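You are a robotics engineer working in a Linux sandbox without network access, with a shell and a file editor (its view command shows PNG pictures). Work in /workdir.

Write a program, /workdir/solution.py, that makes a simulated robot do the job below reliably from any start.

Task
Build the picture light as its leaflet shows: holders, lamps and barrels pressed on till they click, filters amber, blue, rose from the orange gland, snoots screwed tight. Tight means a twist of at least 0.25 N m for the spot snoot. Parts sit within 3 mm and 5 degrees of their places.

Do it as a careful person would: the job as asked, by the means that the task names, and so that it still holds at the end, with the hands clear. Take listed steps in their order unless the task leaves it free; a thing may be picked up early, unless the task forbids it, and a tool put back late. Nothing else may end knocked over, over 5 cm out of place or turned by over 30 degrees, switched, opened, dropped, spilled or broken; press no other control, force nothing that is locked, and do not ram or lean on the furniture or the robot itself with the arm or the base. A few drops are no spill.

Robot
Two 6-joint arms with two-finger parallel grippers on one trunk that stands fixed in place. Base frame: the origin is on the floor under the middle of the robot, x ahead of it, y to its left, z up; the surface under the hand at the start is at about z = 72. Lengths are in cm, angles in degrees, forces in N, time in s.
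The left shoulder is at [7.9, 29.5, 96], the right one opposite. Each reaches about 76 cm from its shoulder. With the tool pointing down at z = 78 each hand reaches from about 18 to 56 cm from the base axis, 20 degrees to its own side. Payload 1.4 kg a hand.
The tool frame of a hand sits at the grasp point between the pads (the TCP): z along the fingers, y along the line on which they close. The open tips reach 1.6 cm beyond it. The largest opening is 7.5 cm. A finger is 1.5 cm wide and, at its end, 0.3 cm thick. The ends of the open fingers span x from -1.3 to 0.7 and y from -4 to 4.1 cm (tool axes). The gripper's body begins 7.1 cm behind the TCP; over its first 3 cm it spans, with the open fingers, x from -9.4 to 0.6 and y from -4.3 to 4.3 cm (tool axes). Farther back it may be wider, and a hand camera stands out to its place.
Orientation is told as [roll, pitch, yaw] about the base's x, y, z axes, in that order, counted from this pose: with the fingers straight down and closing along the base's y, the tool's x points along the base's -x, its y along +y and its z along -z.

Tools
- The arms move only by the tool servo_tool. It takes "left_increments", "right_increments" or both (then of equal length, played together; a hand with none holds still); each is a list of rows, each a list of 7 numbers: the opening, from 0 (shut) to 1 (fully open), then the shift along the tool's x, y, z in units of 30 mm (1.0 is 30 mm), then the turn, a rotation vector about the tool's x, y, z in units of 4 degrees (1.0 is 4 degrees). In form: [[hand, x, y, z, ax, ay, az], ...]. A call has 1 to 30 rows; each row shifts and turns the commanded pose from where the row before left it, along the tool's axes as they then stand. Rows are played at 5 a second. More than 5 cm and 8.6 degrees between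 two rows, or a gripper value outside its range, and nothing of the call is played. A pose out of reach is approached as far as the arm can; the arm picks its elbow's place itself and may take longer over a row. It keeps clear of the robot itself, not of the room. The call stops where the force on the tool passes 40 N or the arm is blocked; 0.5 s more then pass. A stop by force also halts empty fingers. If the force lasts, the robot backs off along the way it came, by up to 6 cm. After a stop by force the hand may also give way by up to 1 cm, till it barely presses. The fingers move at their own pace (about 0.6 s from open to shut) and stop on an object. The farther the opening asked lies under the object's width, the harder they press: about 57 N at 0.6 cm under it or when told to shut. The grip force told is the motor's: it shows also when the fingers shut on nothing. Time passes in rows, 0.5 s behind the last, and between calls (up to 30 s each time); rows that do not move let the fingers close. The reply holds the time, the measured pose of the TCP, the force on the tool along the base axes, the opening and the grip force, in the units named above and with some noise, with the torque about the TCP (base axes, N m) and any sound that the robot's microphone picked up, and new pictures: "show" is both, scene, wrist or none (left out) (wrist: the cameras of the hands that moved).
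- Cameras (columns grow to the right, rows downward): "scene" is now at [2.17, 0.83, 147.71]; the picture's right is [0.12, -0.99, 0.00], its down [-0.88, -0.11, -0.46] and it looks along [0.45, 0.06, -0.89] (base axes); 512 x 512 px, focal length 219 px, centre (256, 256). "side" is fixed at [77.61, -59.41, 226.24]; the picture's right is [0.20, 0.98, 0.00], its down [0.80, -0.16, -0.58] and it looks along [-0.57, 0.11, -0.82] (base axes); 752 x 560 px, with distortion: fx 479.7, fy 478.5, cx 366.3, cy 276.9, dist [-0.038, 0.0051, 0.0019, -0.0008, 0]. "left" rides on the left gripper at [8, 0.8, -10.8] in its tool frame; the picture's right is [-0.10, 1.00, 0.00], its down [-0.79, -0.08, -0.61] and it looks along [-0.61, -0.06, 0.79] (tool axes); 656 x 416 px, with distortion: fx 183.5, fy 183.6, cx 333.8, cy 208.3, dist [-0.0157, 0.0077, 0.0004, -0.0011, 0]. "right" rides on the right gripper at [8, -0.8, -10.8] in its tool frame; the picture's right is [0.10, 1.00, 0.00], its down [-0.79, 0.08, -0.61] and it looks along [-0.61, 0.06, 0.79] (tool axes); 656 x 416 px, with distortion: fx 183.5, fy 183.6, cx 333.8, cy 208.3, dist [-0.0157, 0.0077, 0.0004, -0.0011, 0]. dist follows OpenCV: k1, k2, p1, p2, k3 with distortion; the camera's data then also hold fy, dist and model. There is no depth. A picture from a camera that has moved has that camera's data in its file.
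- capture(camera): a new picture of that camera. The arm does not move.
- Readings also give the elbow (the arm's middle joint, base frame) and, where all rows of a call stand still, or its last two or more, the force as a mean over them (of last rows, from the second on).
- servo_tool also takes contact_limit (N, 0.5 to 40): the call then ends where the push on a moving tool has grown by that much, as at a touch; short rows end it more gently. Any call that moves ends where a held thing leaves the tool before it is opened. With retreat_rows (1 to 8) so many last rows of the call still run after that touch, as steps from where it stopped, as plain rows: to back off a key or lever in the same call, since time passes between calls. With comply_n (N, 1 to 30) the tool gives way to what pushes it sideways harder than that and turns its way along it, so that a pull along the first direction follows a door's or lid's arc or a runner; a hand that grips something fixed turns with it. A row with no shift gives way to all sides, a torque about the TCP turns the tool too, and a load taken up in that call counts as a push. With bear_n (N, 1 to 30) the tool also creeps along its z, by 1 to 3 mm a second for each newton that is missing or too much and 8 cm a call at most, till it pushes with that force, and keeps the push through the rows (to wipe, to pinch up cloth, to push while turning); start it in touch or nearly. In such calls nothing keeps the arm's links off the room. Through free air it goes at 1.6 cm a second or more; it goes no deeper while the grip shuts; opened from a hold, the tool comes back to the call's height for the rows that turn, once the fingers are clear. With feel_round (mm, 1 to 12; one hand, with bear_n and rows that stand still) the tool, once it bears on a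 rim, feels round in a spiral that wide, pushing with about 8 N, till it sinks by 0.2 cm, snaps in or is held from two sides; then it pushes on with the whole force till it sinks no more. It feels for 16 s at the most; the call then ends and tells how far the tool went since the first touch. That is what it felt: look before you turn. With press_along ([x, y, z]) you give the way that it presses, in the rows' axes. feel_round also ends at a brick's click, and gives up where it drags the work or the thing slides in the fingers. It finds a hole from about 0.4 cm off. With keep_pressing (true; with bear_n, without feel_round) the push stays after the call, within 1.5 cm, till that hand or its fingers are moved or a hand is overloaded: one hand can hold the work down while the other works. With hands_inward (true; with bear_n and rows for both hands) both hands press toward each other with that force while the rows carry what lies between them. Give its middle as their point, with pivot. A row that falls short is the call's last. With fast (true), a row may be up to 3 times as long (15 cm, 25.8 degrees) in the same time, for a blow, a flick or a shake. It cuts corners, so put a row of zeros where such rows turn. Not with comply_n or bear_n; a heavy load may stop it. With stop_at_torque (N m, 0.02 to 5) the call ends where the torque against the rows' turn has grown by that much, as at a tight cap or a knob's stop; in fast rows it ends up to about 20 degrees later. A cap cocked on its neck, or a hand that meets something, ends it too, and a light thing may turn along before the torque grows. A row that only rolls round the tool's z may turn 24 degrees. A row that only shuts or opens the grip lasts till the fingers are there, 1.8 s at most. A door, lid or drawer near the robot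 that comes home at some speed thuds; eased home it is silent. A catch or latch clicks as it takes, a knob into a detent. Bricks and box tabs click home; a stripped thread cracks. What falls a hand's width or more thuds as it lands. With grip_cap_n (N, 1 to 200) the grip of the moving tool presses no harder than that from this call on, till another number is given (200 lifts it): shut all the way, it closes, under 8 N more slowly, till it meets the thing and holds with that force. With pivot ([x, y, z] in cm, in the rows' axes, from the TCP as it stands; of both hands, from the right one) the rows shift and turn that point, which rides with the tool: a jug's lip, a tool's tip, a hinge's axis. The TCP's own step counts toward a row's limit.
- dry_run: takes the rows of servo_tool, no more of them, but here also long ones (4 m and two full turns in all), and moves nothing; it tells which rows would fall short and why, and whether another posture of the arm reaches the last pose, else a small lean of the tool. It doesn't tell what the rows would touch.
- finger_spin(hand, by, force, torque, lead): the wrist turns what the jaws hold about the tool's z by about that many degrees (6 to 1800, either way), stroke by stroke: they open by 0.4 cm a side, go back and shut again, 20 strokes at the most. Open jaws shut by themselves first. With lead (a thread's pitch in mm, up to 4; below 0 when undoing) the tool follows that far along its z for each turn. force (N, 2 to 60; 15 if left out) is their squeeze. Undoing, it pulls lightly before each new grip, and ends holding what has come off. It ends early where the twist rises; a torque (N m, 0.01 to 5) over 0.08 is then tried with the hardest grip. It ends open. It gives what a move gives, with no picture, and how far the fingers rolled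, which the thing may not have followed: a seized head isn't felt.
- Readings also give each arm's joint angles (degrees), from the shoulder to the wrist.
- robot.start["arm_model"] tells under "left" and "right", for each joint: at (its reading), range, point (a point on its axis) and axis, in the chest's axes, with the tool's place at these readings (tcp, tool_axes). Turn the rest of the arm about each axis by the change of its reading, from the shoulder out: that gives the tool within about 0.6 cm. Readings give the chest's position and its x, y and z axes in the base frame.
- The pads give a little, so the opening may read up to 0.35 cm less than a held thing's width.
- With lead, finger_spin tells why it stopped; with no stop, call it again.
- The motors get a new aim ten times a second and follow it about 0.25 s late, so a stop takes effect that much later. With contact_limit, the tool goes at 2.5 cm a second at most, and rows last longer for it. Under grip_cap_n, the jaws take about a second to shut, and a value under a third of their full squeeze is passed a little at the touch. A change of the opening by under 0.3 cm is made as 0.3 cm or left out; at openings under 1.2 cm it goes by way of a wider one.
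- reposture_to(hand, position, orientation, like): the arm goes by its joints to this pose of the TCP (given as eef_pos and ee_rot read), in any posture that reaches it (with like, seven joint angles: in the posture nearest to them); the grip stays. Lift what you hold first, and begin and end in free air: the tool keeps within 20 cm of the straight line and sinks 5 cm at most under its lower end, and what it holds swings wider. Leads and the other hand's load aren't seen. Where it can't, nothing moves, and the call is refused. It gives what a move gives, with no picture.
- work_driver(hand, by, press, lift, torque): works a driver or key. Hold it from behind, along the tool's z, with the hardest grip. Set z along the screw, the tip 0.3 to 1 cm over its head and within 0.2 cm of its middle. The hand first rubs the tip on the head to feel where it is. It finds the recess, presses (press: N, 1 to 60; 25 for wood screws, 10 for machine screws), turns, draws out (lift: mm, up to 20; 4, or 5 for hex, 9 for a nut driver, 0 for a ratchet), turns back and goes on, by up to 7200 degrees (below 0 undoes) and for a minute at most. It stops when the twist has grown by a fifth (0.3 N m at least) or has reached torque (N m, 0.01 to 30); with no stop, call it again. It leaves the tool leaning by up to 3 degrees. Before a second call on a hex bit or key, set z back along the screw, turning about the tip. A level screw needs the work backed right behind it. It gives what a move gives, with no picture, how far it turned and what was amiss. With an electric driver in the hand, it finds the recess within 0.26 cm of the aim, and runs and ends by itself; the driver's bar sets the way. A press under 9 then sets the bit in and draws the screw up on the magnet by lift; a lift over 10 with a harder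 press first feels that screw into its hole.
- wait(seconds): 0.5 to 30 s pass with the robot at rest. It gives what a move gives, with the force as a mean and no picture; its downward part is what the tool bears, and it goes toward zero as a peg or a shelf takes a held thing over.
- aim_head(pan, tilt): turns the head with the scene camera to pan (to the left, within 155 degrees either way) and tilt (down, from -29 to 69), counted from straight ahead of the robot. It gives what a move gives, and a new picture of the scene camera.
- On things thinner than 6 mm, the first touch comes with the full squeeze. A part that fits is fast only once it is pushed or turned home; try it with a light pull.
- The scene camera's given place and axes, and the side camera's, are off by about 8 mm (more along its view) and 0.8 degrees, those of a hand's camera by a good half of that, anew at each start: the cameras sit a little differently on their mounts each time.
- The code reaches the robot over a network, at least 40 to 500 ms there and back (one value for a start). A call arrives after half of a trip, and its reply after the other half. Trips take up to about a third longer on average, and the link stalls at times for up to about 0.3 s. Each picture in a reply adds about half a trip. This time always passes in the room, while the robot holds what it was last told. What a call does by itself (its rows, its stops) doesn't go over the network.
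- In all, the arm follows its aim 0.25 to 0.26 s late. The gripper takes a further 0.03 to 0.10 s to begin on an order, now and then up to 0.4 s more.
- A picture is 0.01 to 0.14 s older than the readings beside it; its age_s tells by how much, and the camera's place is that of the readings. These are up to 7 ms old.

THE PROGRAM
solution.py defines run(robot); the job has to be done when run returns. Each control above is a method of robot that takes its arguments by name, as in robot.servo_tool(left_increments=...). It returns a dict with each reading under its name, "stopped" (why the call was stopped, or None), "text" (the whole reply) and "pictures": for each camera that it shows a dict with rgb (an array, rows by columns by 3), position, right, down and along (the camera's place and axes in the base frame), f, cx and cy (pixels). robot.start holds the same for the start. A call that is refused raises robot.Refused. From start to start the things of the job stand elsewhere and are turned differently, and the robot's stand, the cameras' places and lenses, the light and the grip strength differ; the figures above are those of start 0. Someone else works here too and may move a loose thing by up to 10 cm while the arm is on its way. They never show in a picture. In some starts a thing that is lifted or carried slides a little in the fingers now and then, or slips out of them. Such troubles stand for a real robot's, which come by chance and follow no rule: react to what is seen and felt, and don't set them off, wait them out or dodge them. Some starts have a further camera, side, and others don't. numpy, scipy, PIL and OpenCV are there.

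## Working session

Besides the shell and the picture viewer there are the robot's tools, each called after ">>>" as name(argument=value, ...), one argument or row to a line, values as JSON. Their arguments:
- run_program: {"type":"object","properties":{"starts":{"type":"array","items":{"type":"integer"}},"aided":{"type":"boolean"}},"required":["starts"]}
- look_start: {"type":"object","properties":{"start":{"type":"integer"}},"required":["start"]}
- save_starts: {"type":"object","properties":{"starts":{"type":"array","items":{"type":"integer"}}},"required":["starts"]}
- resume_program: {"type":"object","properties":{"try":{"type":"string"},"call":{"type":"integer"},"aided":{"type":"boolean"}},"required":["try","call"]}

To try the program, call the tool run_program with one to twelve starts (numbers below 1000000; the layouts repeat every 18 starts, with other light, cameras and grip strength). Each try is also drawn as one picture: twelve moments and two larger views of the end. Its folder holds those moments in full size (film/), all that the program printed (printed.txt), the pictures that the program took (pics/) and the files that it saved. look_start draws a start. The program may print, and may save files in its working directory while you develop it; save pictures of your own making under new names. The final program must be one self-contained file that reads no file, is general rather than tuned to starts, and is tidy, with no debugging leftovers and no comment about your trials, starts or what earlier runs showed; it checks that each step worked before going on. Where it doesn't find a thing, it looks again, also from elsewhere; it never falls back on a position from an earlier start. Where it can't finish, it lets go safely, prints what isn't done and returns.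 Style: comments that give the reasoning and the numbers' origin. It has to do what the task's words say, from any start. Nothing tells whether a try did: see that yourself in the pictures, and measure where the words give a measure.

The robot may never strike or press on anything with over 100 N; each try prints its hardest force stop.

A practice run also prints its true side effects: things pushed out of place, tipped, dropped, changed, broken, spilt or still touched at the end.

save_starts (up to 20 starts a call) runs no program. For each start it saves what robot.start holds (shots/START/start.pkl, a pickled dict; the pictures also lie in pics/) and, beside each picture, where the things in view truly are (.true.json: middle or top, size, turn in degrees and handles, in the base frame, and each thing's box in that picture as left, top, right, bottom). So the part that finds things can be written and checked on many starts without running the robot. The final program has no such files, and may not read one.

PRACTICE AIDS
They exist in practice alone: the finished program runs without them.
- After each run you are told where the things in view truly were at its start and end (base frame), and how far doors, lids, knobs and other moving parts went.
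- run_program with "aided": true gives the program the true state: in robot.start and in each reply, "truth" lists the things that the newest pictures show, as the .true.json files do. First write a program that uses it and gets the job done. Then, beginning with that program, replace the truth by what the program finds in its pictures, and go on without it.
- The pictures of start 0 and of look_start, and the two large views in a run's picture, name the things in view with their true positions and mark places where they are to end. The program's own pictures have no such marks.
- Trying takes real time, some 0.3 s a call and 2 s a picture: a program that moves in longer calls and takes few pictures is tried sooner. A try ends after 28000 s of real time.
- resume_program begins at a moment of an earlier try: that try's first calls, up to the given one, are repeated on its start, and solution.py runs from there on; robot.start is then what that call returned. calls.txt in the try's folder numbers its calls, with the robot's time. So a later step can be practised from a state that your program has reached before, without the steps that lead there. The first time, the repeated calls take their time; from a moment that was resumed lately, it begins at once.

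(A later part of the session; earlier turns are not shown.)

```bash
cd /workdir; cat dev/src/60_plan.py; cat dev/allfake.sh
```

```text
# ---------------------------------------------------------------------------
# Planning: which hand takes a part how, and whether it must be put down on the way
# ---------------------------------------------------------------------------

# A way to hold a part: the fingers close across the z axis of `frame`, from one of the
# azimuths round it. The frame's origin lies `depth` down the pads, which read `width`.
Hold = namedtuple("Hold", "frame depth width azimuths", defaults=[np.arange(0, 360, 10)])
# hold: the one with which the part is mounted
# socket, seat: the part that takes it, and its own underside's height in that part's frame
# entry: how far above its seat its end meets the socket's rim
# tilt:  degrees that its top leans away from the arm as it enters. With one edge low it
#        finds the rim from twice as far off; a peg and a ring need opposite edges low.
# leans: the hand's least and greatest lean at the seat, from the part's axis. Between them
#        the camera sees the socket past the part.
Kind = namedtuple("Kind", "hold socket seat entry tilt leans")
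FILTER = Kind(Hold(pose(1.3 * Z), 1.15, 4.6), "barrel", 4.35, 0.6, 0, (0, 35))
KINDS = {"holder": Kind(Hold(pose(4.5 * Z), 0.6, 4.9), "bar", 1.45, 1.15, -4, (0, 50)),
         "lamp": Kind(Hold(pose(3.25 * Z), 0.4, 3.38), "holder", 5.05, 0.5, -3, (-20, 45)),
         "barrel": Kind(Hold(pose(3.6 * Z), 0.4, 4.88), "holder", 5.0, 0.95, 5, (10, 50)),
         "amber": FILTER, "blue": FILTER, "rose": FILTER,
         "snoot": Kind(Hold(pose(1.4 * Z), 0.6, 5.58), "barrel", 4.2, 0.75, 6.5, (10, 45))}
# To draw a holder out of a corner: across its foot either way, or from end to end.
# To get a lamp off its face: with the fingertips, further down its reflector.
SPARE_HOLDS = {"holder": [Hold(pose(1.85 * Z), 0.8, 5.1, (90, 270)), Hold(pose(1.85 * Z), 0.8, 2.4, (0, 180)),
                          Hold(pose(2.975 * Z, turn(0, 90)), 0.4, 5.85, (0, 180))],
               "lamp": [Hold(pose(2.7 * Z), 1.35, 3.25)]}
KEYED = ("holder", "lamp")  # their plugs are oblong, and go in either way round
CLICKING = ("holder", "lamp", "barrel")
FILTERS = ("amber", "blue", "rose")  # in their order from the gland
# The ways in which a part rests: tilt of its axis, turn about that axis, and the risk
# (as a cost) that it falls over or rolls when it is put down so.
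RESTS = {"holder": [(0, 0, 3), (68, 90, 0), (92, 0, 0.5), (180, 0, np.inf)],
         "lamp": [(0, 0, np.inf), (68, 90, 1), (180, 0, np.inf)],
         "barrel": [(0, 0, 0), (90, 0, 3), (180, 0, 1)], "snoot": [(0, 0, 0), (90, 0, 4), (180, 0, 1)],
         **{colour: [(0, 0, 0), (90, 0, 6), (180, 0, 1)] for colour in FILTERS}}
TOPPLING = {"lamp": [(112, 90, 6)]}  # set down so, a lamp falls onto its side
HARDEST = 37  # N: the hardest steady push, since the robot stops at 40
APPROACH = 6.0  # cm that the hand comes straight down
# The cost of one more grasp, and of standing a lamp on a holder for it, against that of a cramped grasp.
PUTTING_DOWN, STANDING_BY = 2.5, 10


def resting(kind, tilt, roll):
    """The part's pose when it rests on the plane z = 0 with its middle over the origin."""
    part = Thing(kind, pose(rotation=turn(1, tilt) @ turn(2, roll)))
    return shifted(part.frame, -np.r_[part.middle[:2], apply(part.frame, part.corners)[:, 2].min()])


def grip_at(hold, lean, azimuth):
    """The part's pose in the tool frame (or a stack of them) when it is held so."""
    axes = turn(2, azimuth) @ turn(1, -lean) @ FINGERS_DOWN
    return inverse(hold.frame @ pose(-axes @ [-0.3, 0, hold.depth], axes))  # the pads' middle is at x = -0.3


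def grips_of(kind, hold):
    azimuth, lean = (grid.ravel() for grid in np.meshgrid(hold.azimuths, np.arange(-175, 180, 10)))
    grips = grip_at(hold, lean, azimuth)
    # No wider piece of the part, such as a holder's foot, may come between the fingers.
    hand = Thing("hand", pose(), hand_solids(hold.width + 0.3))
    return grips[clearance(apply(grips, outline(SHAPES[kind], 1.2) if kind == "holder" else Thing(kind, pose()).corners), [hand]) > 0]


def lean_of(grips):
    """The hand's lean from the part's axis, positive where it lowers the camera."""
    return np.degrees(np.arctan2(-grips[..., 0, 2], -grips[..., 2, 2]))


def cramp(bench, arm, tools, opening, but, push=0.0):
    """How risky it is to work at these tool poses, coming from above (inf: impossible)."""
    costs = np.full(len(tools), np.inf)
    live = np.flatnonzero(tools[:, 2, 2] < -0.45)  # leaning further, the hand's body meets the board
    poses = np.stack([shifted(tools[live], up * Z) for up in (0, 1.5, APPROACH + 1)], 1)
    joints = backward(arm.base, poses)
    # To push, the soft joints are aimed some centimetres lower, and that aim must be allowed too.
    aims = np.concatenate([joints, joints[:, :1] + arm.lead(joints[:, :1], poses[:, :1, :3, 3], -(push + 2) * Z)], 1)
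    reach, trunk = (joint_room(aims) + [0, 0, 0, 3]).min(1), trunk_room(arm, aims).min(1)
    kept = (reach > 0) & (trunk > 0.5)
    live, poses, joints, reach, trunk = (values[kept] for values in (live, poses, joints, reach, trunk))
    if not len(live):
        return costs
    floors = [bench.table, bench.board]
    others = [*bench.scene(*but, *floors), *bench.around]
    fingers = apply(poses, finger_points(opening))
    # The fingers come to within 2 mm of where they are sent; the body's model is rougher.
    room = np.minimum(clearance(fingers, others).min(1),
                      clearance(apply(poses, BODY_POINTS), floors + others).min(1) - 0.3)
    floor = clearance(fingers[:, 0], floors)
    tilt = angle_between(poses[:, 0, :3, 2], -Z)
    cost = (4 * np.exp(-room / 0.5) + 0.7 * np.exp(-floor / 0.3) + 2 * np.exp(-reach / 5) + 4 * np.exp(-trunk)
            + (tilt / 60)**2 + (joints[:, 0, 4] / 60)**2 + (joints[:, 0, 5] / 200)**2)
    for step in (inverse(failed) @ poses[:, 0] for failed in arm.failed):
        cost += 4 * np.exp(-np.sum(step[:, :3, 3]**2, 1) / 9 - (3 - np.trace(step[:, :3, :3], axis1=1, axis2=2)) / 0.2)
    costs[live] = np.where((room > 0.15) & (floor > 0), cost, np.inf)
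    return costs


def pick_opening(hold):
    return min(hold.width + 2.2, FULL_OPENING)


def seat_of(bench, kind, slot):
    """Where the part belongs: upright in its socket as that now stands."""
    socket = bench.bar.frame @ pose([(slot - 1) * PITCH, 0, 0]) if kind == "holder" else \
        bench.stations[slot][KINDS[kind].socket].frame
    place = socket[:3, 3] + socket[:3, 2] * KINDS[kind].seat
    return pose(place, turn(2, heading(socket[:3, 0])))


def tilted(arm, kind, frame):
    """The frame with the tilt that this kind of part has as it enters."""
    across = unit(np.cross(Z, frame[:3, 3] - arm.base[:3, 3]))
    return nudged(frame, np.r_[0, 0, 0, KINDS[kind].tilt * across])


def seat_costs(bench, arm, kind, slot, grips, keyed=True):
    """For each grip, the cost of mounting the part with it, and the part's turn that gives it."""
    least, most = KINDS[kind].leans
    lean = lean_of(grips)
    excess = np.abs(lean - np.clip(lean, least, most))
    usable = np.flatnonzero(excess < 9)
    keyed = keyed and kind in KEYED
    turns = np.arange(0, 360, 180 if keyed else 10)
    seats = seat_of(bench, kind, slot) @ pose(rotation=turn(2, turns))
    entries = np.array([tilted(arm, kind, shifted(seat, [0, 0, KINDS[kind].entry])) for seat in seats])
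    own, costs = bench.stations[slot].values(), np.full((len(grips), len(turns)), np.inf)
    # A round part's grips differ only in their lean, so one of each is worked out.
    _, first, same = np.unique((np.arange(len(grips)) if keyed else lean)[usable].round(1),
                               return_index=True, return_inverse=True)
    if len(usable):
        tools = [(frames @ inverse(grips[usable[first]])[:, None]).reshape(-1, 4, 4) for frames in (seats, entries)]
        worst = np.maximum(*(cramp(bench, arm, poses, KINDS[kind].hold.width + 1.4, own, push)
                             for poses, push in zip(tools, (HARDEST * (kind in CLICKING), 8))))
        costs[usable] = worst.reshape(len(first), -1)[same]
    # The lower the camera, the less it tells of how far off the socket is.
    costs += ((np.maximum(lean - 25, 0) / 14)**2 + (excess / 4)**2)[:, None]
    return costs.min(1), turns[costs.argmin(1)]


def free_spots(bench, but, count=10):
    """Places on the bare board with the most room round them, some way apart."""
    local = np.stack(np.meshgrid(np.arange(-36, 29, 1.5), np.arange(-11, 11.1, 1.5), [0.5]), -1).reshape(-1, 3)
    spots = apply(bench.board.frame, local)
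    racks = Thing("racks", bench.board.frame, bench.board.solids[1:])
    room = clearance(spots[:, None], [racks, *bench.scene(*but, bench.table, bench.board)], enough=7)
    room -= 0.01 * np.hypot(spots[:, 0] - 36, spots[:, 1] / 2)  # rather where both hands work at ease
    along, behind, _ = apply(inverse(bench.bar.frame), spots).T
    room[(np.abs(along) < 21) & (behind > 0)] = 0  # the light will grow in front of these
    chosen = []
    while len(chosen) < count and (room.max() > 3.4 or not chosen):
        chosen.append(spots[room.argmax()] - 0.5 * Z)
        room[np.linalg.norm(spots - chosen[-1], axis=1) < 5] = 0
    return chosen


def handling(bench, part, frames, grips, hold, slant=0.4):
    """The cost of taking or leaving the part at these poses: by pose, arm and grip."""
    tools = frames[:, None] @ inverse(grips)
    # Unless the fingers close about level, the upper one comes down on the part.
    slants = np.abs(tools[..., 2, 1])
    level = slants < slant
    costs = np.full((len(frames), 2, len(grips)), np.inf)
    for k, arm in enumerate(bench.arms):
        costs[:, k][level] = cramp(bench, arm, tools[level], pick_opening(hold), [part]) + (slants[level] / 0.25)**2
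    return costs


class Plan:
    """The cost still to come of holding a part with each arm and grip, on its way to a slot.

    With no slot, the part is only to get to an open place.
    """

    def __init__(self, bench, part, slot):
        self.bench, self.part, self.slot, self.hold = bench, part, slot, KINDS[part.kind].hold
        self.grips = grips_of(part.kind, self.hold)
        self.costs = np.full((2, len(self.grips)), np.inf) if slot is None else \
            np.array([seat_costs(bench, arm, part.kind, slot, self.grips)[0] for arm in bench.arms])
        leans = lean_of(self.grips).round()
        self.alike = leans == np.unique(leans)[:, None]
        if part.kind == "lamp" and part.middle[2] < BOARD_TOP + 5:
            # On the floor, the turn of its plug is not known; an unlucky one means standing it on a holder.
            self.pool(lambda costs: np.minimum(costs, costs.min(1, keepdims=True) + STANDING_BY).mean(1))
        self.stops, self.onward = np.zeros((0, 4, 4)), np.zeros(0)
        # What is round rests at any turn about its axis, and so does a lamp on its side.
        self.spins = pose(rotation=turn(2, np.arange(0, 360, 180 if part.kind == "holder" else 10)))

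    def pool(self, summary):
        """Give the grips that differ only by a turn of the part one cost."""
        for same in self.alike:
            self.costs[:, same] = summary(self.costs[:, same])[:, None]

    def allow_stops(self):
        """Add the ways by which the part is put down and taken anew, up to three times."""
        kind, spots, frames, risks = self.part.kind, free_spots(self.bench, [self.part]), [], []
        for tilt, roll, risk in RESTS[kind] + TOPPLING.get(kind, []):
            headings = [0] if kind not in KEYED and tilt in (0, 180) else np.arange(0, 360 if tilt else 180, 22.5)
            rests = pose(rotation=turn(2, np.array(headings))) @ resting(kind, tilt, roll)
            if risk < np.inf:
                frames += [shifted(rests, spot) for spot in spots]
                risks += [risk] * (len(rests) * len(spots))
        self.stops = np.concatenate(frames)
        moves = np.concatenate([handling(self.bench, self.part, some, self.grips, self.hold, 0.05) for some in frames])
        for _ in range(3):
            later = moves + (0 if self.slot is None else self.costs)
            self.onward = later.min((1, 2)) + risks + PUTTING_DOWN
            self.costs = np.minimum(self.costs, (moves + self.onward[:, None, None]).min(0))
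            if kind != "holder":
                self.pool(lambda costs: costs.min(1))

    def leaving(self, grip, hold):
        """The cost of leaving the part with this grip: by stop, arm and turn of the part."""
        return handling(self.bench, self.part, self.stops, grip @ self.spins, hold)

    def first_grasp(self):
        """The whole cost, and the arm, hold and grip with which to take the part where it lies."""
        options = []
        kind = self.part.kind
        spares = SPARE_HOLDS.get(kind, []) if len(self.stops) and (kind == "holder" or self.part.frame[2, 2] < -0.9) else []
        for hold in [self.hold, *spares]:
            grips = self.grips if hold is self.hold else grips_of(kind, hold)
            picks = handling(self.bench, self.part, self.part.frame[None], grips, hold)[0]
            costs = picks + self.costs if hold is self.hold else np.full(picks.shape, np.inf)
            if spares:
                # These grips have not been weighed for the stops yet. A lamp's differ only in their lean.
                groups = np.arange(len(grips)) if kind == "holder" else lean_of(grips).round()
                usable = np.argsort(picks.min(0))[:np.isfinite(picks.min(0)).sum()]
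                for group in list(dict.fromkeys(groups[usable]))[:30]:
                    same = groups == group
                    onward = self.leaving(grips[same][0], hold) + self.onward[:, None, None]
                    costs[:, same] = np.minimum(costs[:, same], picks[:, same] + onward.min((0, 2))[:, None] + 1)
            side, k = np.unravel_index(costs.argmin(), costs.shape)
            options.append((costs.min(), self.bench.arms[side], hold, grips[k]))
        return min(options, key=lambda option: option[0])

    def best_stop(self, arm):
        """The cost and the pose of the best place for the arm to put the part down, as it now holds it."""
        if not len(self.stops):
            self.allow_stops()
        totals = self.leaving(self.part.grip, self.part.hold)[:, self.bench.arms.index(arm)] + np.minimum(self.onward, 99)[:, None]
        stop, k = np.unravel_index(totals.argmin(), totals.shape)
        return totals.min(), self.stops[stop] @ inverse(self.spins[k])


def any_stop(bench, arm):
    """A pose in which the held part just touches the bare board, whether it will stay so or topple."""
    part, tools = arm.held, []
    points = np.concatenate([apply(part.grip, part.corners), finger_points(FULL_OPENING) + 0.2 * Z])
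    for spot in free_spots(bench, []):
        for lean, yaw in product((0, 20, 40), range(-120, 121, 30)):
            tool = leaning(arm, spot, lean, yaw)
            tools.append(shifted(tool, (spot[2] - apply(tool, points)[:, 2].min() + 0.05) * Z))
    return tools[cramp(bench, arm, np.array(tools), pick_opening(part.hold), []).argmin()] @ part.grip
#!/bin/bash
cd /workdir; cp solution.py /tmp/fk/sol.py
for r in "$@"; do echo $r; done | xargs -P2 -I{} sh -c 'OMP_NUM_THREADS=1 timeout 900 python3 dev/fake1.py {} 7 > /tmp/fk/{}.txt 2>&1'
```

```bash
cd /workdir; cat dev/src/00_head.py dev/src/40_arm.py dev/src/45_motion.py dev/src/48_travel.py dev/src/55_bench.py; cat dev/xbase.py | head -80
```

```text
"""Build the three-spot picture light with two soft arms and their hand cameras."""
from collections import namedtuple
from contextlib import suppress
from functools import cached_property
from itertools import islice, permutations, product

import cv2
import numpy as np
from scipy.optimize import linprog
from scipy.signal import fftconvolve
from scipy.spatial import ConvexHull
from scipy.spatial.transform import Rotation


# ---------------------------------------------------------------------------
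# The arms: what the readings truly mean
# ---------------------------------------------------------------------------

# The true joints differ from the read ones by an offset, found anew at each start, and by
# two small terms that belong to the build (fitted to camera poses): a sag under the weight
# that a joint carries, in degrees per N m, and a share of the joint's lag behind its aim.
SAG = np.array([0, 0.05, -0.08, 0.5, 1.4, 0])
PLAY = np.array([-0.35, -0.08, -0.05, -0.08, -0.15, -0.1])
LINK_WEIGHTS = np.array([14.7, 9.8, 4.4, 3.9, 7.8])  # N


def sag(base, joints):
    frames = joint_frames(base, joints)
    at = [frame[:3, 3] for frame in frames]
    middles = np.array([(at[1] + at[2]) / 2, (at[2] + at[3]) / 2, at[3], at[4], at[5] + 6.5 * frames[6][:3, 2]])
    torques = [np.cross(middles[max(k - 1, 0):] - at[k], -Z).T @ LINK_WEIGHTS[max(k - 1, 0):]
               @ frames[k][:3, axis] / 100 for k, axis in enumerate(JOINT_AXES)]
    return SAG * torques


def read_pose(reply, side):
    rotation = Rotation.from_euler("xyz", reply[side + "_ee_rot"], degrees=True).as_matrix()
    return pose(reply[side + "_eef_pos"], rotation @ FINGERS_DOWN)


class State:
    """An arm's readings at one moment."""

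    def __init__(self, side, base, reply, aim):
        self.read = read_pose(reply, side)
        self.joints = backward(base, self.read)
        self.lag = np.zeros(6) if aim is None else backward(base, aim) - self.joints
        self.bend = sag(base, self.joints) + PLAY * np.clip(self.lag, -1, 1)
        self.width, self.grip = reply[side + "_width"], reply[side + "_grip_force"]
        self.force = np.array(reply.get(side + "_mean force", reply[side + "_contact_force"]))
        self.torque = np.array(reply[side + "_torque"])


class ArmModel:
    """One arm's geometry with its errors: joint offsets, the camera's mounting, the stand."""

    # Usual size and spread of the errors (cm and degrees), fitted to pictures of the bar.
    USUAL = np.array([0] * 12 + [0, 0, -0.5, 0, -0.7, 0])
    SPREAD = np.array([1.5, 0.5, 1, 2, 2, 2.2] + [0.4] * 3 + [0.3] * 3 + [0.2, 0.25, 0.3, 0.25, 0.25, 0.01])

    def __init__(self, side, start):
        self.side = side
        swing_axis, shoulder = start["arm_model"][side]["point"][:2]
        self.given_base = pose(np.round(start["chest position"], 1) + [*swing_axis[:2], shoulder[2]])
        picture = start["pictures"][side]
        axes = Rotation.from_matrix(np.stack([picture[k] for k in ("right", "down", "along")], 1))
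        self.given_mount = inverse(read_pose(start, side)) @ pose(picture["position"], axes.as_matrix())
        self.adopt(self.USUAL)

    def adopt(self, errors):
        self.errors = errors
        self.mount, self.base = nudged(self.given_mount, errors[6:12]), nudged(self.given_base, errors[12:])

    def true_pose(self, state):
        return forward(self.base, state.joints + state.bend + self.errors[:6])

# How far a joint that has slid comes to rest short of its aim (degrees), and the motors'
# springs (N m a degree). Both were measured; the springs by pressing on the board.
FRICTION = np.array([0.33, 1.2, 1.0, 0.65, 0.6, 0.65])
SPRINGS = np.radians([80, 80, 80, 10, 10, 10])


class Trouble(Exception):
    """A step did not go as planned; the caller looks again and plans anew."""


class Arm(ArmModel):
    """An arm that is told true poses: it allows for the readings' errors and for friction."""

    def __init__(self, robot, side):
        super().__init__(side, robot.start)
        self.robot, self.aim, self.opening, self.other, self.held = robot, None, FULL_OPENING, None, None
        self.outward, self.clicks = 1 if side == "left" else -1, 0
        self.task, self.failed = None, []  # the tool pose that it now works at, and those where work failed
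        # Friction varies, so it is learnt in use: for steady sliding, and for the wrist's small steps.
        self.friction, self.lags = FRICTION.copy(), FRICTION.copy()
        self.read(robot.start)

    def read(self, reply):
        self.reply, self.state = reply, State(self.side, self.given_base, reply, self.aim)

    @property
    def joints(self):
        return self.state.joints + self.state.bend + self.errors[:6]

    @property
    def tool(self):
        return forward(self.base, self.joints)

    def call(self, control, **arguments):
        try:
            reply = getattr(self.robot, control)(**arguments)
        except self.robot.Refused as refusal:
            raise Trouble(str(refusal)) from refusal
        self.clicks += "snap" in reply["text"]
        self.read(reply)
        self.other.read(reply)
        return reply

    def forget_aim(self):
        """Where the commanded pose is not known, make it the read one."""
        self.aim = self.state.read
        with suppress(Trouble):
            self.call("reposture_to", hand=self.side, position=self.reply[self.side + "_eef_pos"],
                      orientation=self.reply[self.side + "_ee_rot"])

    def trust(self, view):
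        """Shift the model so that it has the hand where this fitted view has it."""
        self.base = view.tool @ inverse(self.true_pose(view.state)) @ self.base

    def lead(self, joints, point, force):
        """How far ahead to aim the joints to press at a point with this force (or each of several)."""
        return np.degrees(force @ jacobian(self.base, joints, point)[..., :3, :]) / 100 / SPRINGS

    def aims_along(self, path, stride, push=0.0):
        """The angles to command so that the true joints go through the path's corners."""
        corners = [self.joints, *path]
        steps = [corners[0]]
        for first, last in zip(corners, corners[1:]):
            tools = forward(self.base, np.linspace(first, last, 9))
            length = np.linalg.norm(np.diff(tools[:, :3, 3], axis=0), axis=1).max()
            angle = np.linalg.norm(to_vector(tools[1:, :3, :3] @ inverse(tools[:-1])[:, :3, :3]), axis=1).max()
            count = int(np.ceil(8 * max(length / stride, angle / (2 * stride), 1e-3)))
            steps.extend(np.linspace(first, last, count + 1)[1:])
        aims, ahead, resting = [], np.zeros(6), steps[0]
        for step in steps[1:]:
            # A joint that is to move is aimed ahead by its friction; the others rest.
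            moving = np.abs(step - resting) > 0.1
            ahead = np.where(moving, self.friction * np.sign(step - resting), ahead)
            resting = np.where(moving, step, resting)
            lead = ahead + self.lead(step, forward(self.base, step)[:3, 3], -push * Z)
            aims.append(step - self.errors[:6] - sag(self.base, step) - PLAY * np.clip(lead, -1, 1) + lead)
        return np.array(aims)

    def row(self, first, last):
        step = inverse(first) @ last
        return np.r_[self.opening / FULL_OPENING, step[:3, 3] / 3, to_vector(step[:3, :3]) / 4].tolist()

    def allows(self, path, push=0.0):
        """Ask the robot whether it would go this way and push at its end, or stop short of its own body."""
        aims = self.aims_along(path, 4.0)
        if push:
            aims = np.r_[aims, aims[-1] + np.outer(np.linspace(0.25, 1, 4), self.lead(path[-1], forward(self.base, path[-1])[:3, 3], -push * Z))]
        chosen = np.unique(np.linspace(0, len(aims) - 1, 30).round().astype(int))
        poses = [self.aim, *forward(self.given_base, aims[chosen])]
        rows = [self.row(first, last) for first, last in zip(poses, poses[1:])]
        return "fall short" not in self.robot.dry_run(**{self.side + "_increments": rows})["text"]

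    def send(self, aims, rest, **options):
        """Command these angles one after the other, then rest some rows for the arm to settle."""
        poses = [self.aim]
        for aim in forward(self.given_base, np.reshape(aims, (-1, 6))):
            first, step = poses[-1], inverse(poses[-1]) @ aim
            # A row may be 5 cm and 8.6 degrees long.
            count = int(max(np.linalg.norm(step[:3, 3]) / 4.8, np.linalg.norm(to_vector(step[:3, :3])) / 8.4)) + 1
            poses += [between(first, aim, (k + 1) / count) for k in range(count)]
        poses += poses[-1:] * rest
        for first in range(0, len(poses) - 1, 30):
            batch = poses[first:first + 31]
            rows = [self.row(before, after) for before, after in zip(batch, batch[1:])]
            try:
                self.aim = batch[-1]
                reply = self.call("servo_tool", **{self.side + "_increments": rows}, **options)
            except Trouble:
                self.aim = batch[0]
                raise
            if reply["stopped"] or "out of reach" in reply["text"]:
                # Either leaves the commanded poses of both arms elsewhere than they were sent.
                self.forget_aim()
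                self.other.forget_aim()
                raise Trouble(reply["stopped"] or "a pose was out of reach")
        return reply

    def follow(self, path, stride=4.0, rest=3, push=0.0, **options):
        """Go through these true joint angles, `stride` cm a row."""
        return self.send(self.aims_along(path, stride, push), rest, **options)

    def line_to(self, *goals):
        """The joints along straight lines from the tool through the goals."""
        tools = [self.tool]
        for goal in goals:
            first, step = tools[-1], inverse(tools[-1]) @ goal
            count = int(max(np.linalg.norm(step[:3, 3]) / 1.5, np.linalg.norm(to_vector(step[:3, :3])) / 7)) + 1
            tools += [between(first, goal, (k + 1) / count) for k in range(count)]
        path = backward(self.base, np.array(tools[1:]))
        if joint_room(path).min() < -4:
            raise Trouble("a straight way leaves the arm's reach")
        # The wrist works at about the shoulder's height, so going up or down hardly takes the
        # elbow, which then sticks and jumps. It stays at rest, or else it turns early and steadily.
        start, change = self.joints[2], path[-1, 2] - self.joints[2]
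        for elbows in (np.full(len(path), start), start + change * np.minimum(np.linspace(0, 1.5, len(path) + 1)[1:], 1)):
            steady = np.array([with_elbow(self.base, joints, elbow) for joints, elbow in zip(path, elbows)])
            leans = np.abs((steady - path)[:, 1:4].sum(1))
            if leans[-1] < 2.5 and leans.max() < 6 and joint_room(steady).min() > -4:
                return list(steady)
        return list(path)

    def come_down(self, path, **options):
        """Follow a way down and tell how far the TCP ends off it.

        The faster a joint goes, the further it overshoots, so the shoulder always keeps one pace.
        """
        before, goal = forward(self.base, path[-2:])[:, :3, 3]
        stride = 1.45 * np.linalg.norm(goal - before) / max(abs(path[-1][1] - path[-2][1]), 1e-3)
        self.follow(path, np.clip(stride, 0.5, 1.1), **options)
        return self.tool[:3, 3] - goal

    def wiggle(self, point, sideways, inwards=0.0):
        """Bear on the point with 5 N while a side force goes twice round, so that a ring slides off a rim."""
        outwards = unit((point - self.base[:3, 3]) * [1, 1, 0])
        circle = np.r_[np.full(16, sideways), 0][:, None] * (turn(2, 45 * np.arange(1, 18)) @ outwards)
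        forces = np.minimum(np.arange(1, 18) / 3, 1)[:, None] * (circle - inwards * outwards - 5 * Z)
        self.send(self.state.joints + self.lead(self.joints, point, forces), 2)

    def grip(self, opening):
        self.opening = min(opening, FULL_OPENING)
        try:
            self.send([], 4)
        except Trouble:  # the hand was wedged off its aim, and is now aimed where it stands
            self.send([], 4)

    def view(self):
        return View(self, self.robot.capture(camera=self.side)["pictures"][self.side], self.state)


def leaning(arm, place, lean, yaw):
    """The tool at a place, turned by yaw and leaning away from the arm's base."""
    out = turn(2, heading(place - arm.base[:3, 3]))
    return pose(place, out @ turn(1, -lean) @ out.T @ turn(2, yaw) @ FINGERS_DOWN)

def surroundings(board):
    """What stands round the board, as generous blocks in the board's frame."""
    return [Thing("bench", board.frame, [block(40, 120, -8, 32, UNKNOWN, at=(-69, 0))]),
            Thing("twine", board.frame, [block(16, 14, -1.2, 16, UNKNOWN, at=(58, 31))])]


# The two leaflets lean back behind the board: their places in its frame, give or take 4 cm, and
# a solid that takes in one of them with all that is behind it and 8 mm to spare.
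LEAFLETS = [pose([x, 22, 0]) for x in (-21.75, 22.75)]
LEAFLET_ROOM = [Solid([(x, y, z) for x in (-23.5, 23.5) for y, z in ((-0.9, -1.2), (15.6, 26.2), (30, 26.2), (30, -1.2))], UNKNOWN)]


def unseen_leaflet(board, place):
    return Thing("leaflet", board.frame @ shifted(place, -4 * Y), LEAFLET_ROOM)


# The robot aims a hand no nearer to its beam and its arms' feet than these boxes let these balls
# come (centre in the tool frame, radius). They fit what dry_run answers to within 0.7 cm.
TRUNK = Thing("trunk", pose(), [block(32, 86, 79.3, 85.5, HAND), *(block(21.6, 8, 80, 100.5, HAND, at=(0, y)) for y in (-29.5, 29.5))])
HAND_BALLS = np.array([[8.8, 0, -12, 1.8], [-4.4, 0, -17.3, 3.5], *(
    [x, side * y, z, radius] for side in (-1, 1) for x, y, z, radius in (
        (-0.1, 3.6, 0.8, 1.5), (-1.2, 4, -5, 3.1), (-7.6, 4.2, -6.2, 2.9), (9.8, 2.3, -12.8, 0.1)))])


def trunk_room(arm, joints):
    frames = joint_frames(arm.given_base, joints - arm.errors[:6])
    centres = np.concatenate([apply(frames[6], HAND_BALLS[:, :3]), apply(frames[3], X[None])], -2)
    beyond = np.array([np.maximum(box.corners.min(0) - centres, centres - box.corners.max(0)) for box in TRUNK.solids])
    return (np.linalg.norm(np.maximum(beyond, 0), axis=-1) - np.r_[HAND_BALLS[:, 3], 5.8]).min((0, -1))


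def limbs(arm):
    frames = joint_frames(arm.base, arm.joints)
    held = [arm.held.at(frames[6] @ arm.held.grip)] if arm.held else []
    return [Thing("hand", frames[6], hand_solids(arm.state.width)), *held,
            *(Thing("arm", frames[k], solids) for k, solids in LIMBS.items())]


def arm_room(arm, joints, width, things, carried=np.zeros((0, 3)), enough=3.0):
    """The room that the arm has at these joints, with carried points given in the tool frame."""
    frames = joint_frames(arm.base, joints)
    points = apply(frames[6], np.concatenate([hand_points(width), carried]))
    balls = np.concatenate([apply(frames[k], centres) for k, centres in LIMB_BALLS.items()], -2)
    radii = np.r_[np.zeros(points.shape[-2]), np.full(balls.shape[-2], 4.5)]
    return clearance(np.concatenate([points, balls], -2), things, radii, enough)


def route(arm, goal, things, carried=np.zeros((0, 3))):
    """Corners of a short way to the goal joints that keeps clear of the things."""
    start, width = arm.joints, max(arm.state.width, arm.opening)
    ends = arm_room(arm, np.array([start, goal]), width, things, carried)

    def margin(corners):
        """How fast the room grows along the way from either end, till it is 2.5 cm."""
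        steps = np.concatenate([np.linspace(first, last, int(np.abs(last - first).max() / 2.5) + 2)
                                for first, last in zip(corners, corners[1:])])
        if trunk_room(arm, steps).min() < min(trunk_room(arm, steps[[0, -1]]).min() - 0.3, 1):
            return -np.inf
        places, rooms = forward(arm.base, steps)[:, :3, 3], arm_room(arm, steps, width, things, carried)
        gone = np.linalg.norm(places[:, None] - places[[0, -1]], axis=-1) + 1e-3
        growth = np.max((rooms[:, None] - ends + 0.2) / gone, 1)
        return growth[rooms < 2.5].min(initial=np.inf)

    def tucked(joints, share):
        return joints + share * (np.array([joints[0], 0, 100, 55, 0, joints[5]]) - joints)

    def detours(joints):
        """Ways out from one end: none, tucked in, raised by the shoulder, or straight up."""
        ups = list(backward(arm.base, shifted(forward(arm.base, joints), np.outer([5, 10, 15], Z))))
        ways = [[], *([tucked(joints, share)] for share in (0.3, 0.6, 1)),
                *([joints + degrees * np.array([0, -1, 0.3, 0.5, 0, 0])] for degrees in (8, 16, 28)),
                ups[:1], ups[:2], ups, [ups[0], tucked(ups[0], 0.6)], [*ups[:2], tucked(ups[1], 0.6)]]
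        return [way for way in ways if all(joint_room(corner) >= min(joint_room(joints), 0) for corner in way)]

    ways = [[start, *first, *last[::-1], goal] for first in detours(start) for last in detours(goal)]
    ways.sort(key=lambda way: np.abs(np.diff(way, axis=0) * [1, 1, 1, 0.6, 0.6, 0.5]).max(1).sum())
    # The shortest way that gets clear briskly; failing that, the one that gets clear best.
    tight, refusals = [], 0
    for way in ways:
        growth = margin(way)
        if growth >= 0.3 and refusals < 12:
            if arm.allows(way[1:]):
                return way[1:]
            refusals += 1
        elif 0 < growth < 0.3:
            tight.append((growth, way))
    for _, way in sorted(tight, key=lambda pair: -pair[0])[:4]:
        if arm.allows(way[1:]):
            return way[1:]
    raise Trouble("no clear way leads there")


def viewpoints(arm, target, distance, lean, yaw):
    """Joints that show the target in the clear part of the picture, nearest to the wish first."""
    leans, yaws, extra = (grid.ravel() for grid in np.meshgrid(
        np.arange(-20, 81, 10), np.arange(-130, 131, 10), [0, 4, 9]))
    axes = turn(2, yaws) @ turn(1, -leans) @ FINGERS_DOWN
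    # 16 degrees off the fingers' direction, the target shows 45 rows above their tips.
    sight = arm.given_mount[:3, 3] + np.outer(distance + extra, turn(1, -16) @ Z)
    joints = backward(arm.base, pose(target - (axes @ sight[..., None])[..., 0], axes))
    cost = np.abs(leans - lean) + 0.5 * np.abs(yaws - yaw) + 4 * extra
    order = np.argsort(cost, kind="stable")
    return joints[order[joint_room(joints[order]) > 3]]

# ---------------------------------------------------------------------------
# What is known of the bench, and moving among the things on it
# ---------------------------------------------------------------------------

class Bench:
    """The arms, the bar with what is built on it, and the loose parts."""

    def __init__(self, robot):
        self.arms = left, right = Arm(robot, "left"), Arm(robot, "right")
        left.other, right.other = right, left
        self.calibration = Calibration(self.arms)
        self.bar, self.board = self.calibration.bar, self.calibration.board
        self.table = Thing("table", pose(), [block(90, 200, 64, TABLE_TOP, TABLE, at=(50, 0))])
        self.stations = [{}, {}, {}]  # for each slot of the bar, its parts by kind
        self.loose = []
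        self.neighbours = []  # other people's things, between which a part may have fallen
        self.around = []  # what else must not be touched
        self.bar_lost = False
        self.last_place = None  # where a part that goes missing was last known to be

    @property
    def built(self):
        return [part for station in self.stations for part in station.values()]

    @property
    def missing(self):
        """The kinds of the parts whose places are not known, one entry for each part."""
        known = [part.kind for part in (*self.built, *self.loose, *(arm.held for arm in self.arms if arm.held))]
        return [kind for kind in KINDS for _ in range((1 if kind in FILTERS else 3) - known.count(kind))]

    def lose(self, part):
        self.loose.remove(part)
        self.last_place = part.middle

    def scene(self, *but):
        """All that the cameras are expected to see, but for the things named."""
        things = [self.table, self.board, self.bar, *self.built, *self.loose, *self.neighbours, TRUNK]
        return [thing for thing in things if not any(thing is other for other in but)]

    def obstacles(self, arm):
        return [*self.scene(), *self.around, *limbs(arm.other)]

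    def move(self, arm, joints, rest=3):
        """Take the arm, with what it holds, round everything to these joints."""
        carried = np.zeros((0, 3)) if arm.held is None else apply(arm.held.grip, arm.held.corners[::3])
        arm.follow(route(arm, joints, self.obstacles(arm), carried), 4.0 if arm.held is None else 3.0, rest)

    def travel(self, arm, joints):
        self.clear_away(arm.other)
        self.move(arm, joints)

    def clear_away(self, arm):
        """Park the arm at its own side, high enough for the other one to pass."""
        parked = np.array([25.0 * arm.outward, -22, 106, 75, 0, 0])
        if np.abs(arm.joints - parked).max() > 6:
            arm.adopt(arm.errors)
            self.move(arm, parked, rest=0)

    def look_at(self, arm, target, distance, lean, yaw):
        """A picture of the target from about the wished side, or None if there is no way to take one."""
        if not arm.other.held:
            self.clear_away(arm.other)
        arm.adopt(arm.errors)
        choices = viewpoints(arm, np.array(target, float), distance, lean, yaw)[:200]
        roomy = (arm_room(arm, choices, FULL_OPENING, self.obstacles(arm)) >= 2.5) & (trunk_room(arm, choices) > 1)
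        eyes = (forward(arm.base, choices) @ arm.mount)[:, :3, 3]
        roomy &= cast(np.array(target, float), unit(eyes - target), [TRUNK])[0] > np.linalg.norm(eyes - target, axis=1)
        for joints in choices[roomy][:4]:
            try:
                self.move(arm, joints)
                return arm.view()
            except Trouble:
                continue
        return None
LOG=[];BENCH=[None];TAG=[None];CALL0=[0];NOW=[0.]
def note(*a): print('[%d %.0fs]'%(CALL0[0]+len(LOG)-1,NOW[0]),*a,file=OUT[0],flush=True)
OUT=[sys.stdout]
class Spy:
    def __init__(s,r): s.r=r;s.start=r.start;s.Refused=r.Refused;LOG.append(dict(fn='start',kw={},rep=dict(r.start),aim={},tag=None))
    def __getattr__(s,n):
        if n.startswith('__'): raise AttributeError(n)
        def f(**kw):
            rep=getattr(s.r,n)(**kw);B=BENCH[0];NOW[0]=rep.get('time_s',NOW[0])
            LOG.append(dict(fn=n,kw=kw,rep=dict(rep),aim={a.side:None if a.aim is None else a.aim.copy() for a in B.arms} if B else {},tag=TAG[0]))
            if n=='capture' and B:
                LOG[-1]['state']=dict(base={a.side:a.base.copy() for a in B.arms},errors={a.side:a.errors.copy() for a in B.arms},held={a.side:(a.held.kind,a.held.grip.copy()) for a in B.arms if a.held},
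                    things=[(t.kind,t.frame.copy()) for t in B.scene(B.table)],nbuilt=len(B.built))
            for l in rep['text'].split('\n'):
                if n!='dry_run' and l.strip() and not l.startswith(('left','right','chest','head','time_s','picture','taken','stops so far')): note('  |',n,l[:300])
            return rep
        return f
def checkpoint(name,state=None):
    n=CALL0[0]+len(LOG)-1;dump((n,BENCH[0],state),name+'.ck');note('CHECKPOINT',name,'call',n)
_Bench=Bench.__init__
def _init(s,robot): _Bench(s,robot);BENCH[0]=s
Bench.__init__=_init
_run=globals().get('run')
def run(robot):
    OUT[0]=open('out.txt','w');t0=time.time()
    robot=ROBOT[0]=Spy(robot);state=None
    try:
        if 'main' not in globals(): return _run(robot)
        if RESUME:
            CALL0[0],B,state=undump('/workdir/runs/'+RESUME+'.ck');BENCH[0]=B
            for a in B.arms: a.read(robot.start)
        else: B=Bench(robot)
        main(robot,B,state)
    except Exception:
        import traceback;traceback.print_exc(file=OUT[0])
    finally: note('real',round(time.time()-t0),'cpu',round(time.process_time()));pickle.dump(LOG,open('log.pkl','wb'));OUT[0].flush()
RESUME=None
NAMES={'lamp holder':'holder','spot lamp':'lamp','spot barrel':'barrel','spot snoot':'snoot','rose filter':'rose','blue filter':'blue','amber filter':'amber'}
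def truth_parts(B):
    T={}
    for e in LOG:
        for t in e['rep'].get('truth',[]): T[(t['name'],tuple(t['centre']))]=t
    T=list(T.values());b=[t for t in T if t['name']=='ceiling bar'][0];P=[]
    M=B.bar.frame@pose(rotation=turn(2,180*(b['yaw']>0)))@inverse(pose([*b['centre'][:2],BOARD_TOP],turn(2,b['yaw']))@pose([.9,0,0]))
    for t in T:
        if t['name'] in NAMES:
            p=Thing(NAMES[t['name']],pose(rotation=turn(2,t['yaw'])@turn(0,t['tilt'] or 0)));p.frame=M@shifted(p.frame,np.array(t['centre'])-p.middle);P.append(p)
            if not t['tilt']: p.frame[2,3]=BOARD_TOP
    return P
def truth_near(rep,at,r=3.5,kind=None):
    return ' '.join('%s%s y%.0f t%s'%(t['name'][-6:],t['centre'],t['yaw'],t.get('tilt')) for t in rep.get('truth',[]) if 'yaw' in t and ((t['name']=='ceiling bar' and not kind) or np.hypot(*(np.array(t['centre'][:2])-at[:2]))<r) and (not kind or NAMES.get(t['name']) in (kind,KINDS[kind].socket)))
def tz(M):
    T=M.arm.reply.get('truth',[]);s=M.seat[:3,3]
    g=lambda n:min([t for t in T if NAMES.get(t['name'])==n] or [dict(centre=[0,0,0],tilt=0)],key=lambda t:np.linalg.norm(np.array(t['centre'])-s))
    a,b=g('snoot'),g('barrel');return '%.2f(%.1f t%s b%s)'%(M.height,a['centre'][2]-b['centre'][2]-3.53,a.get('tilt'),b.get('tilt'))
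```

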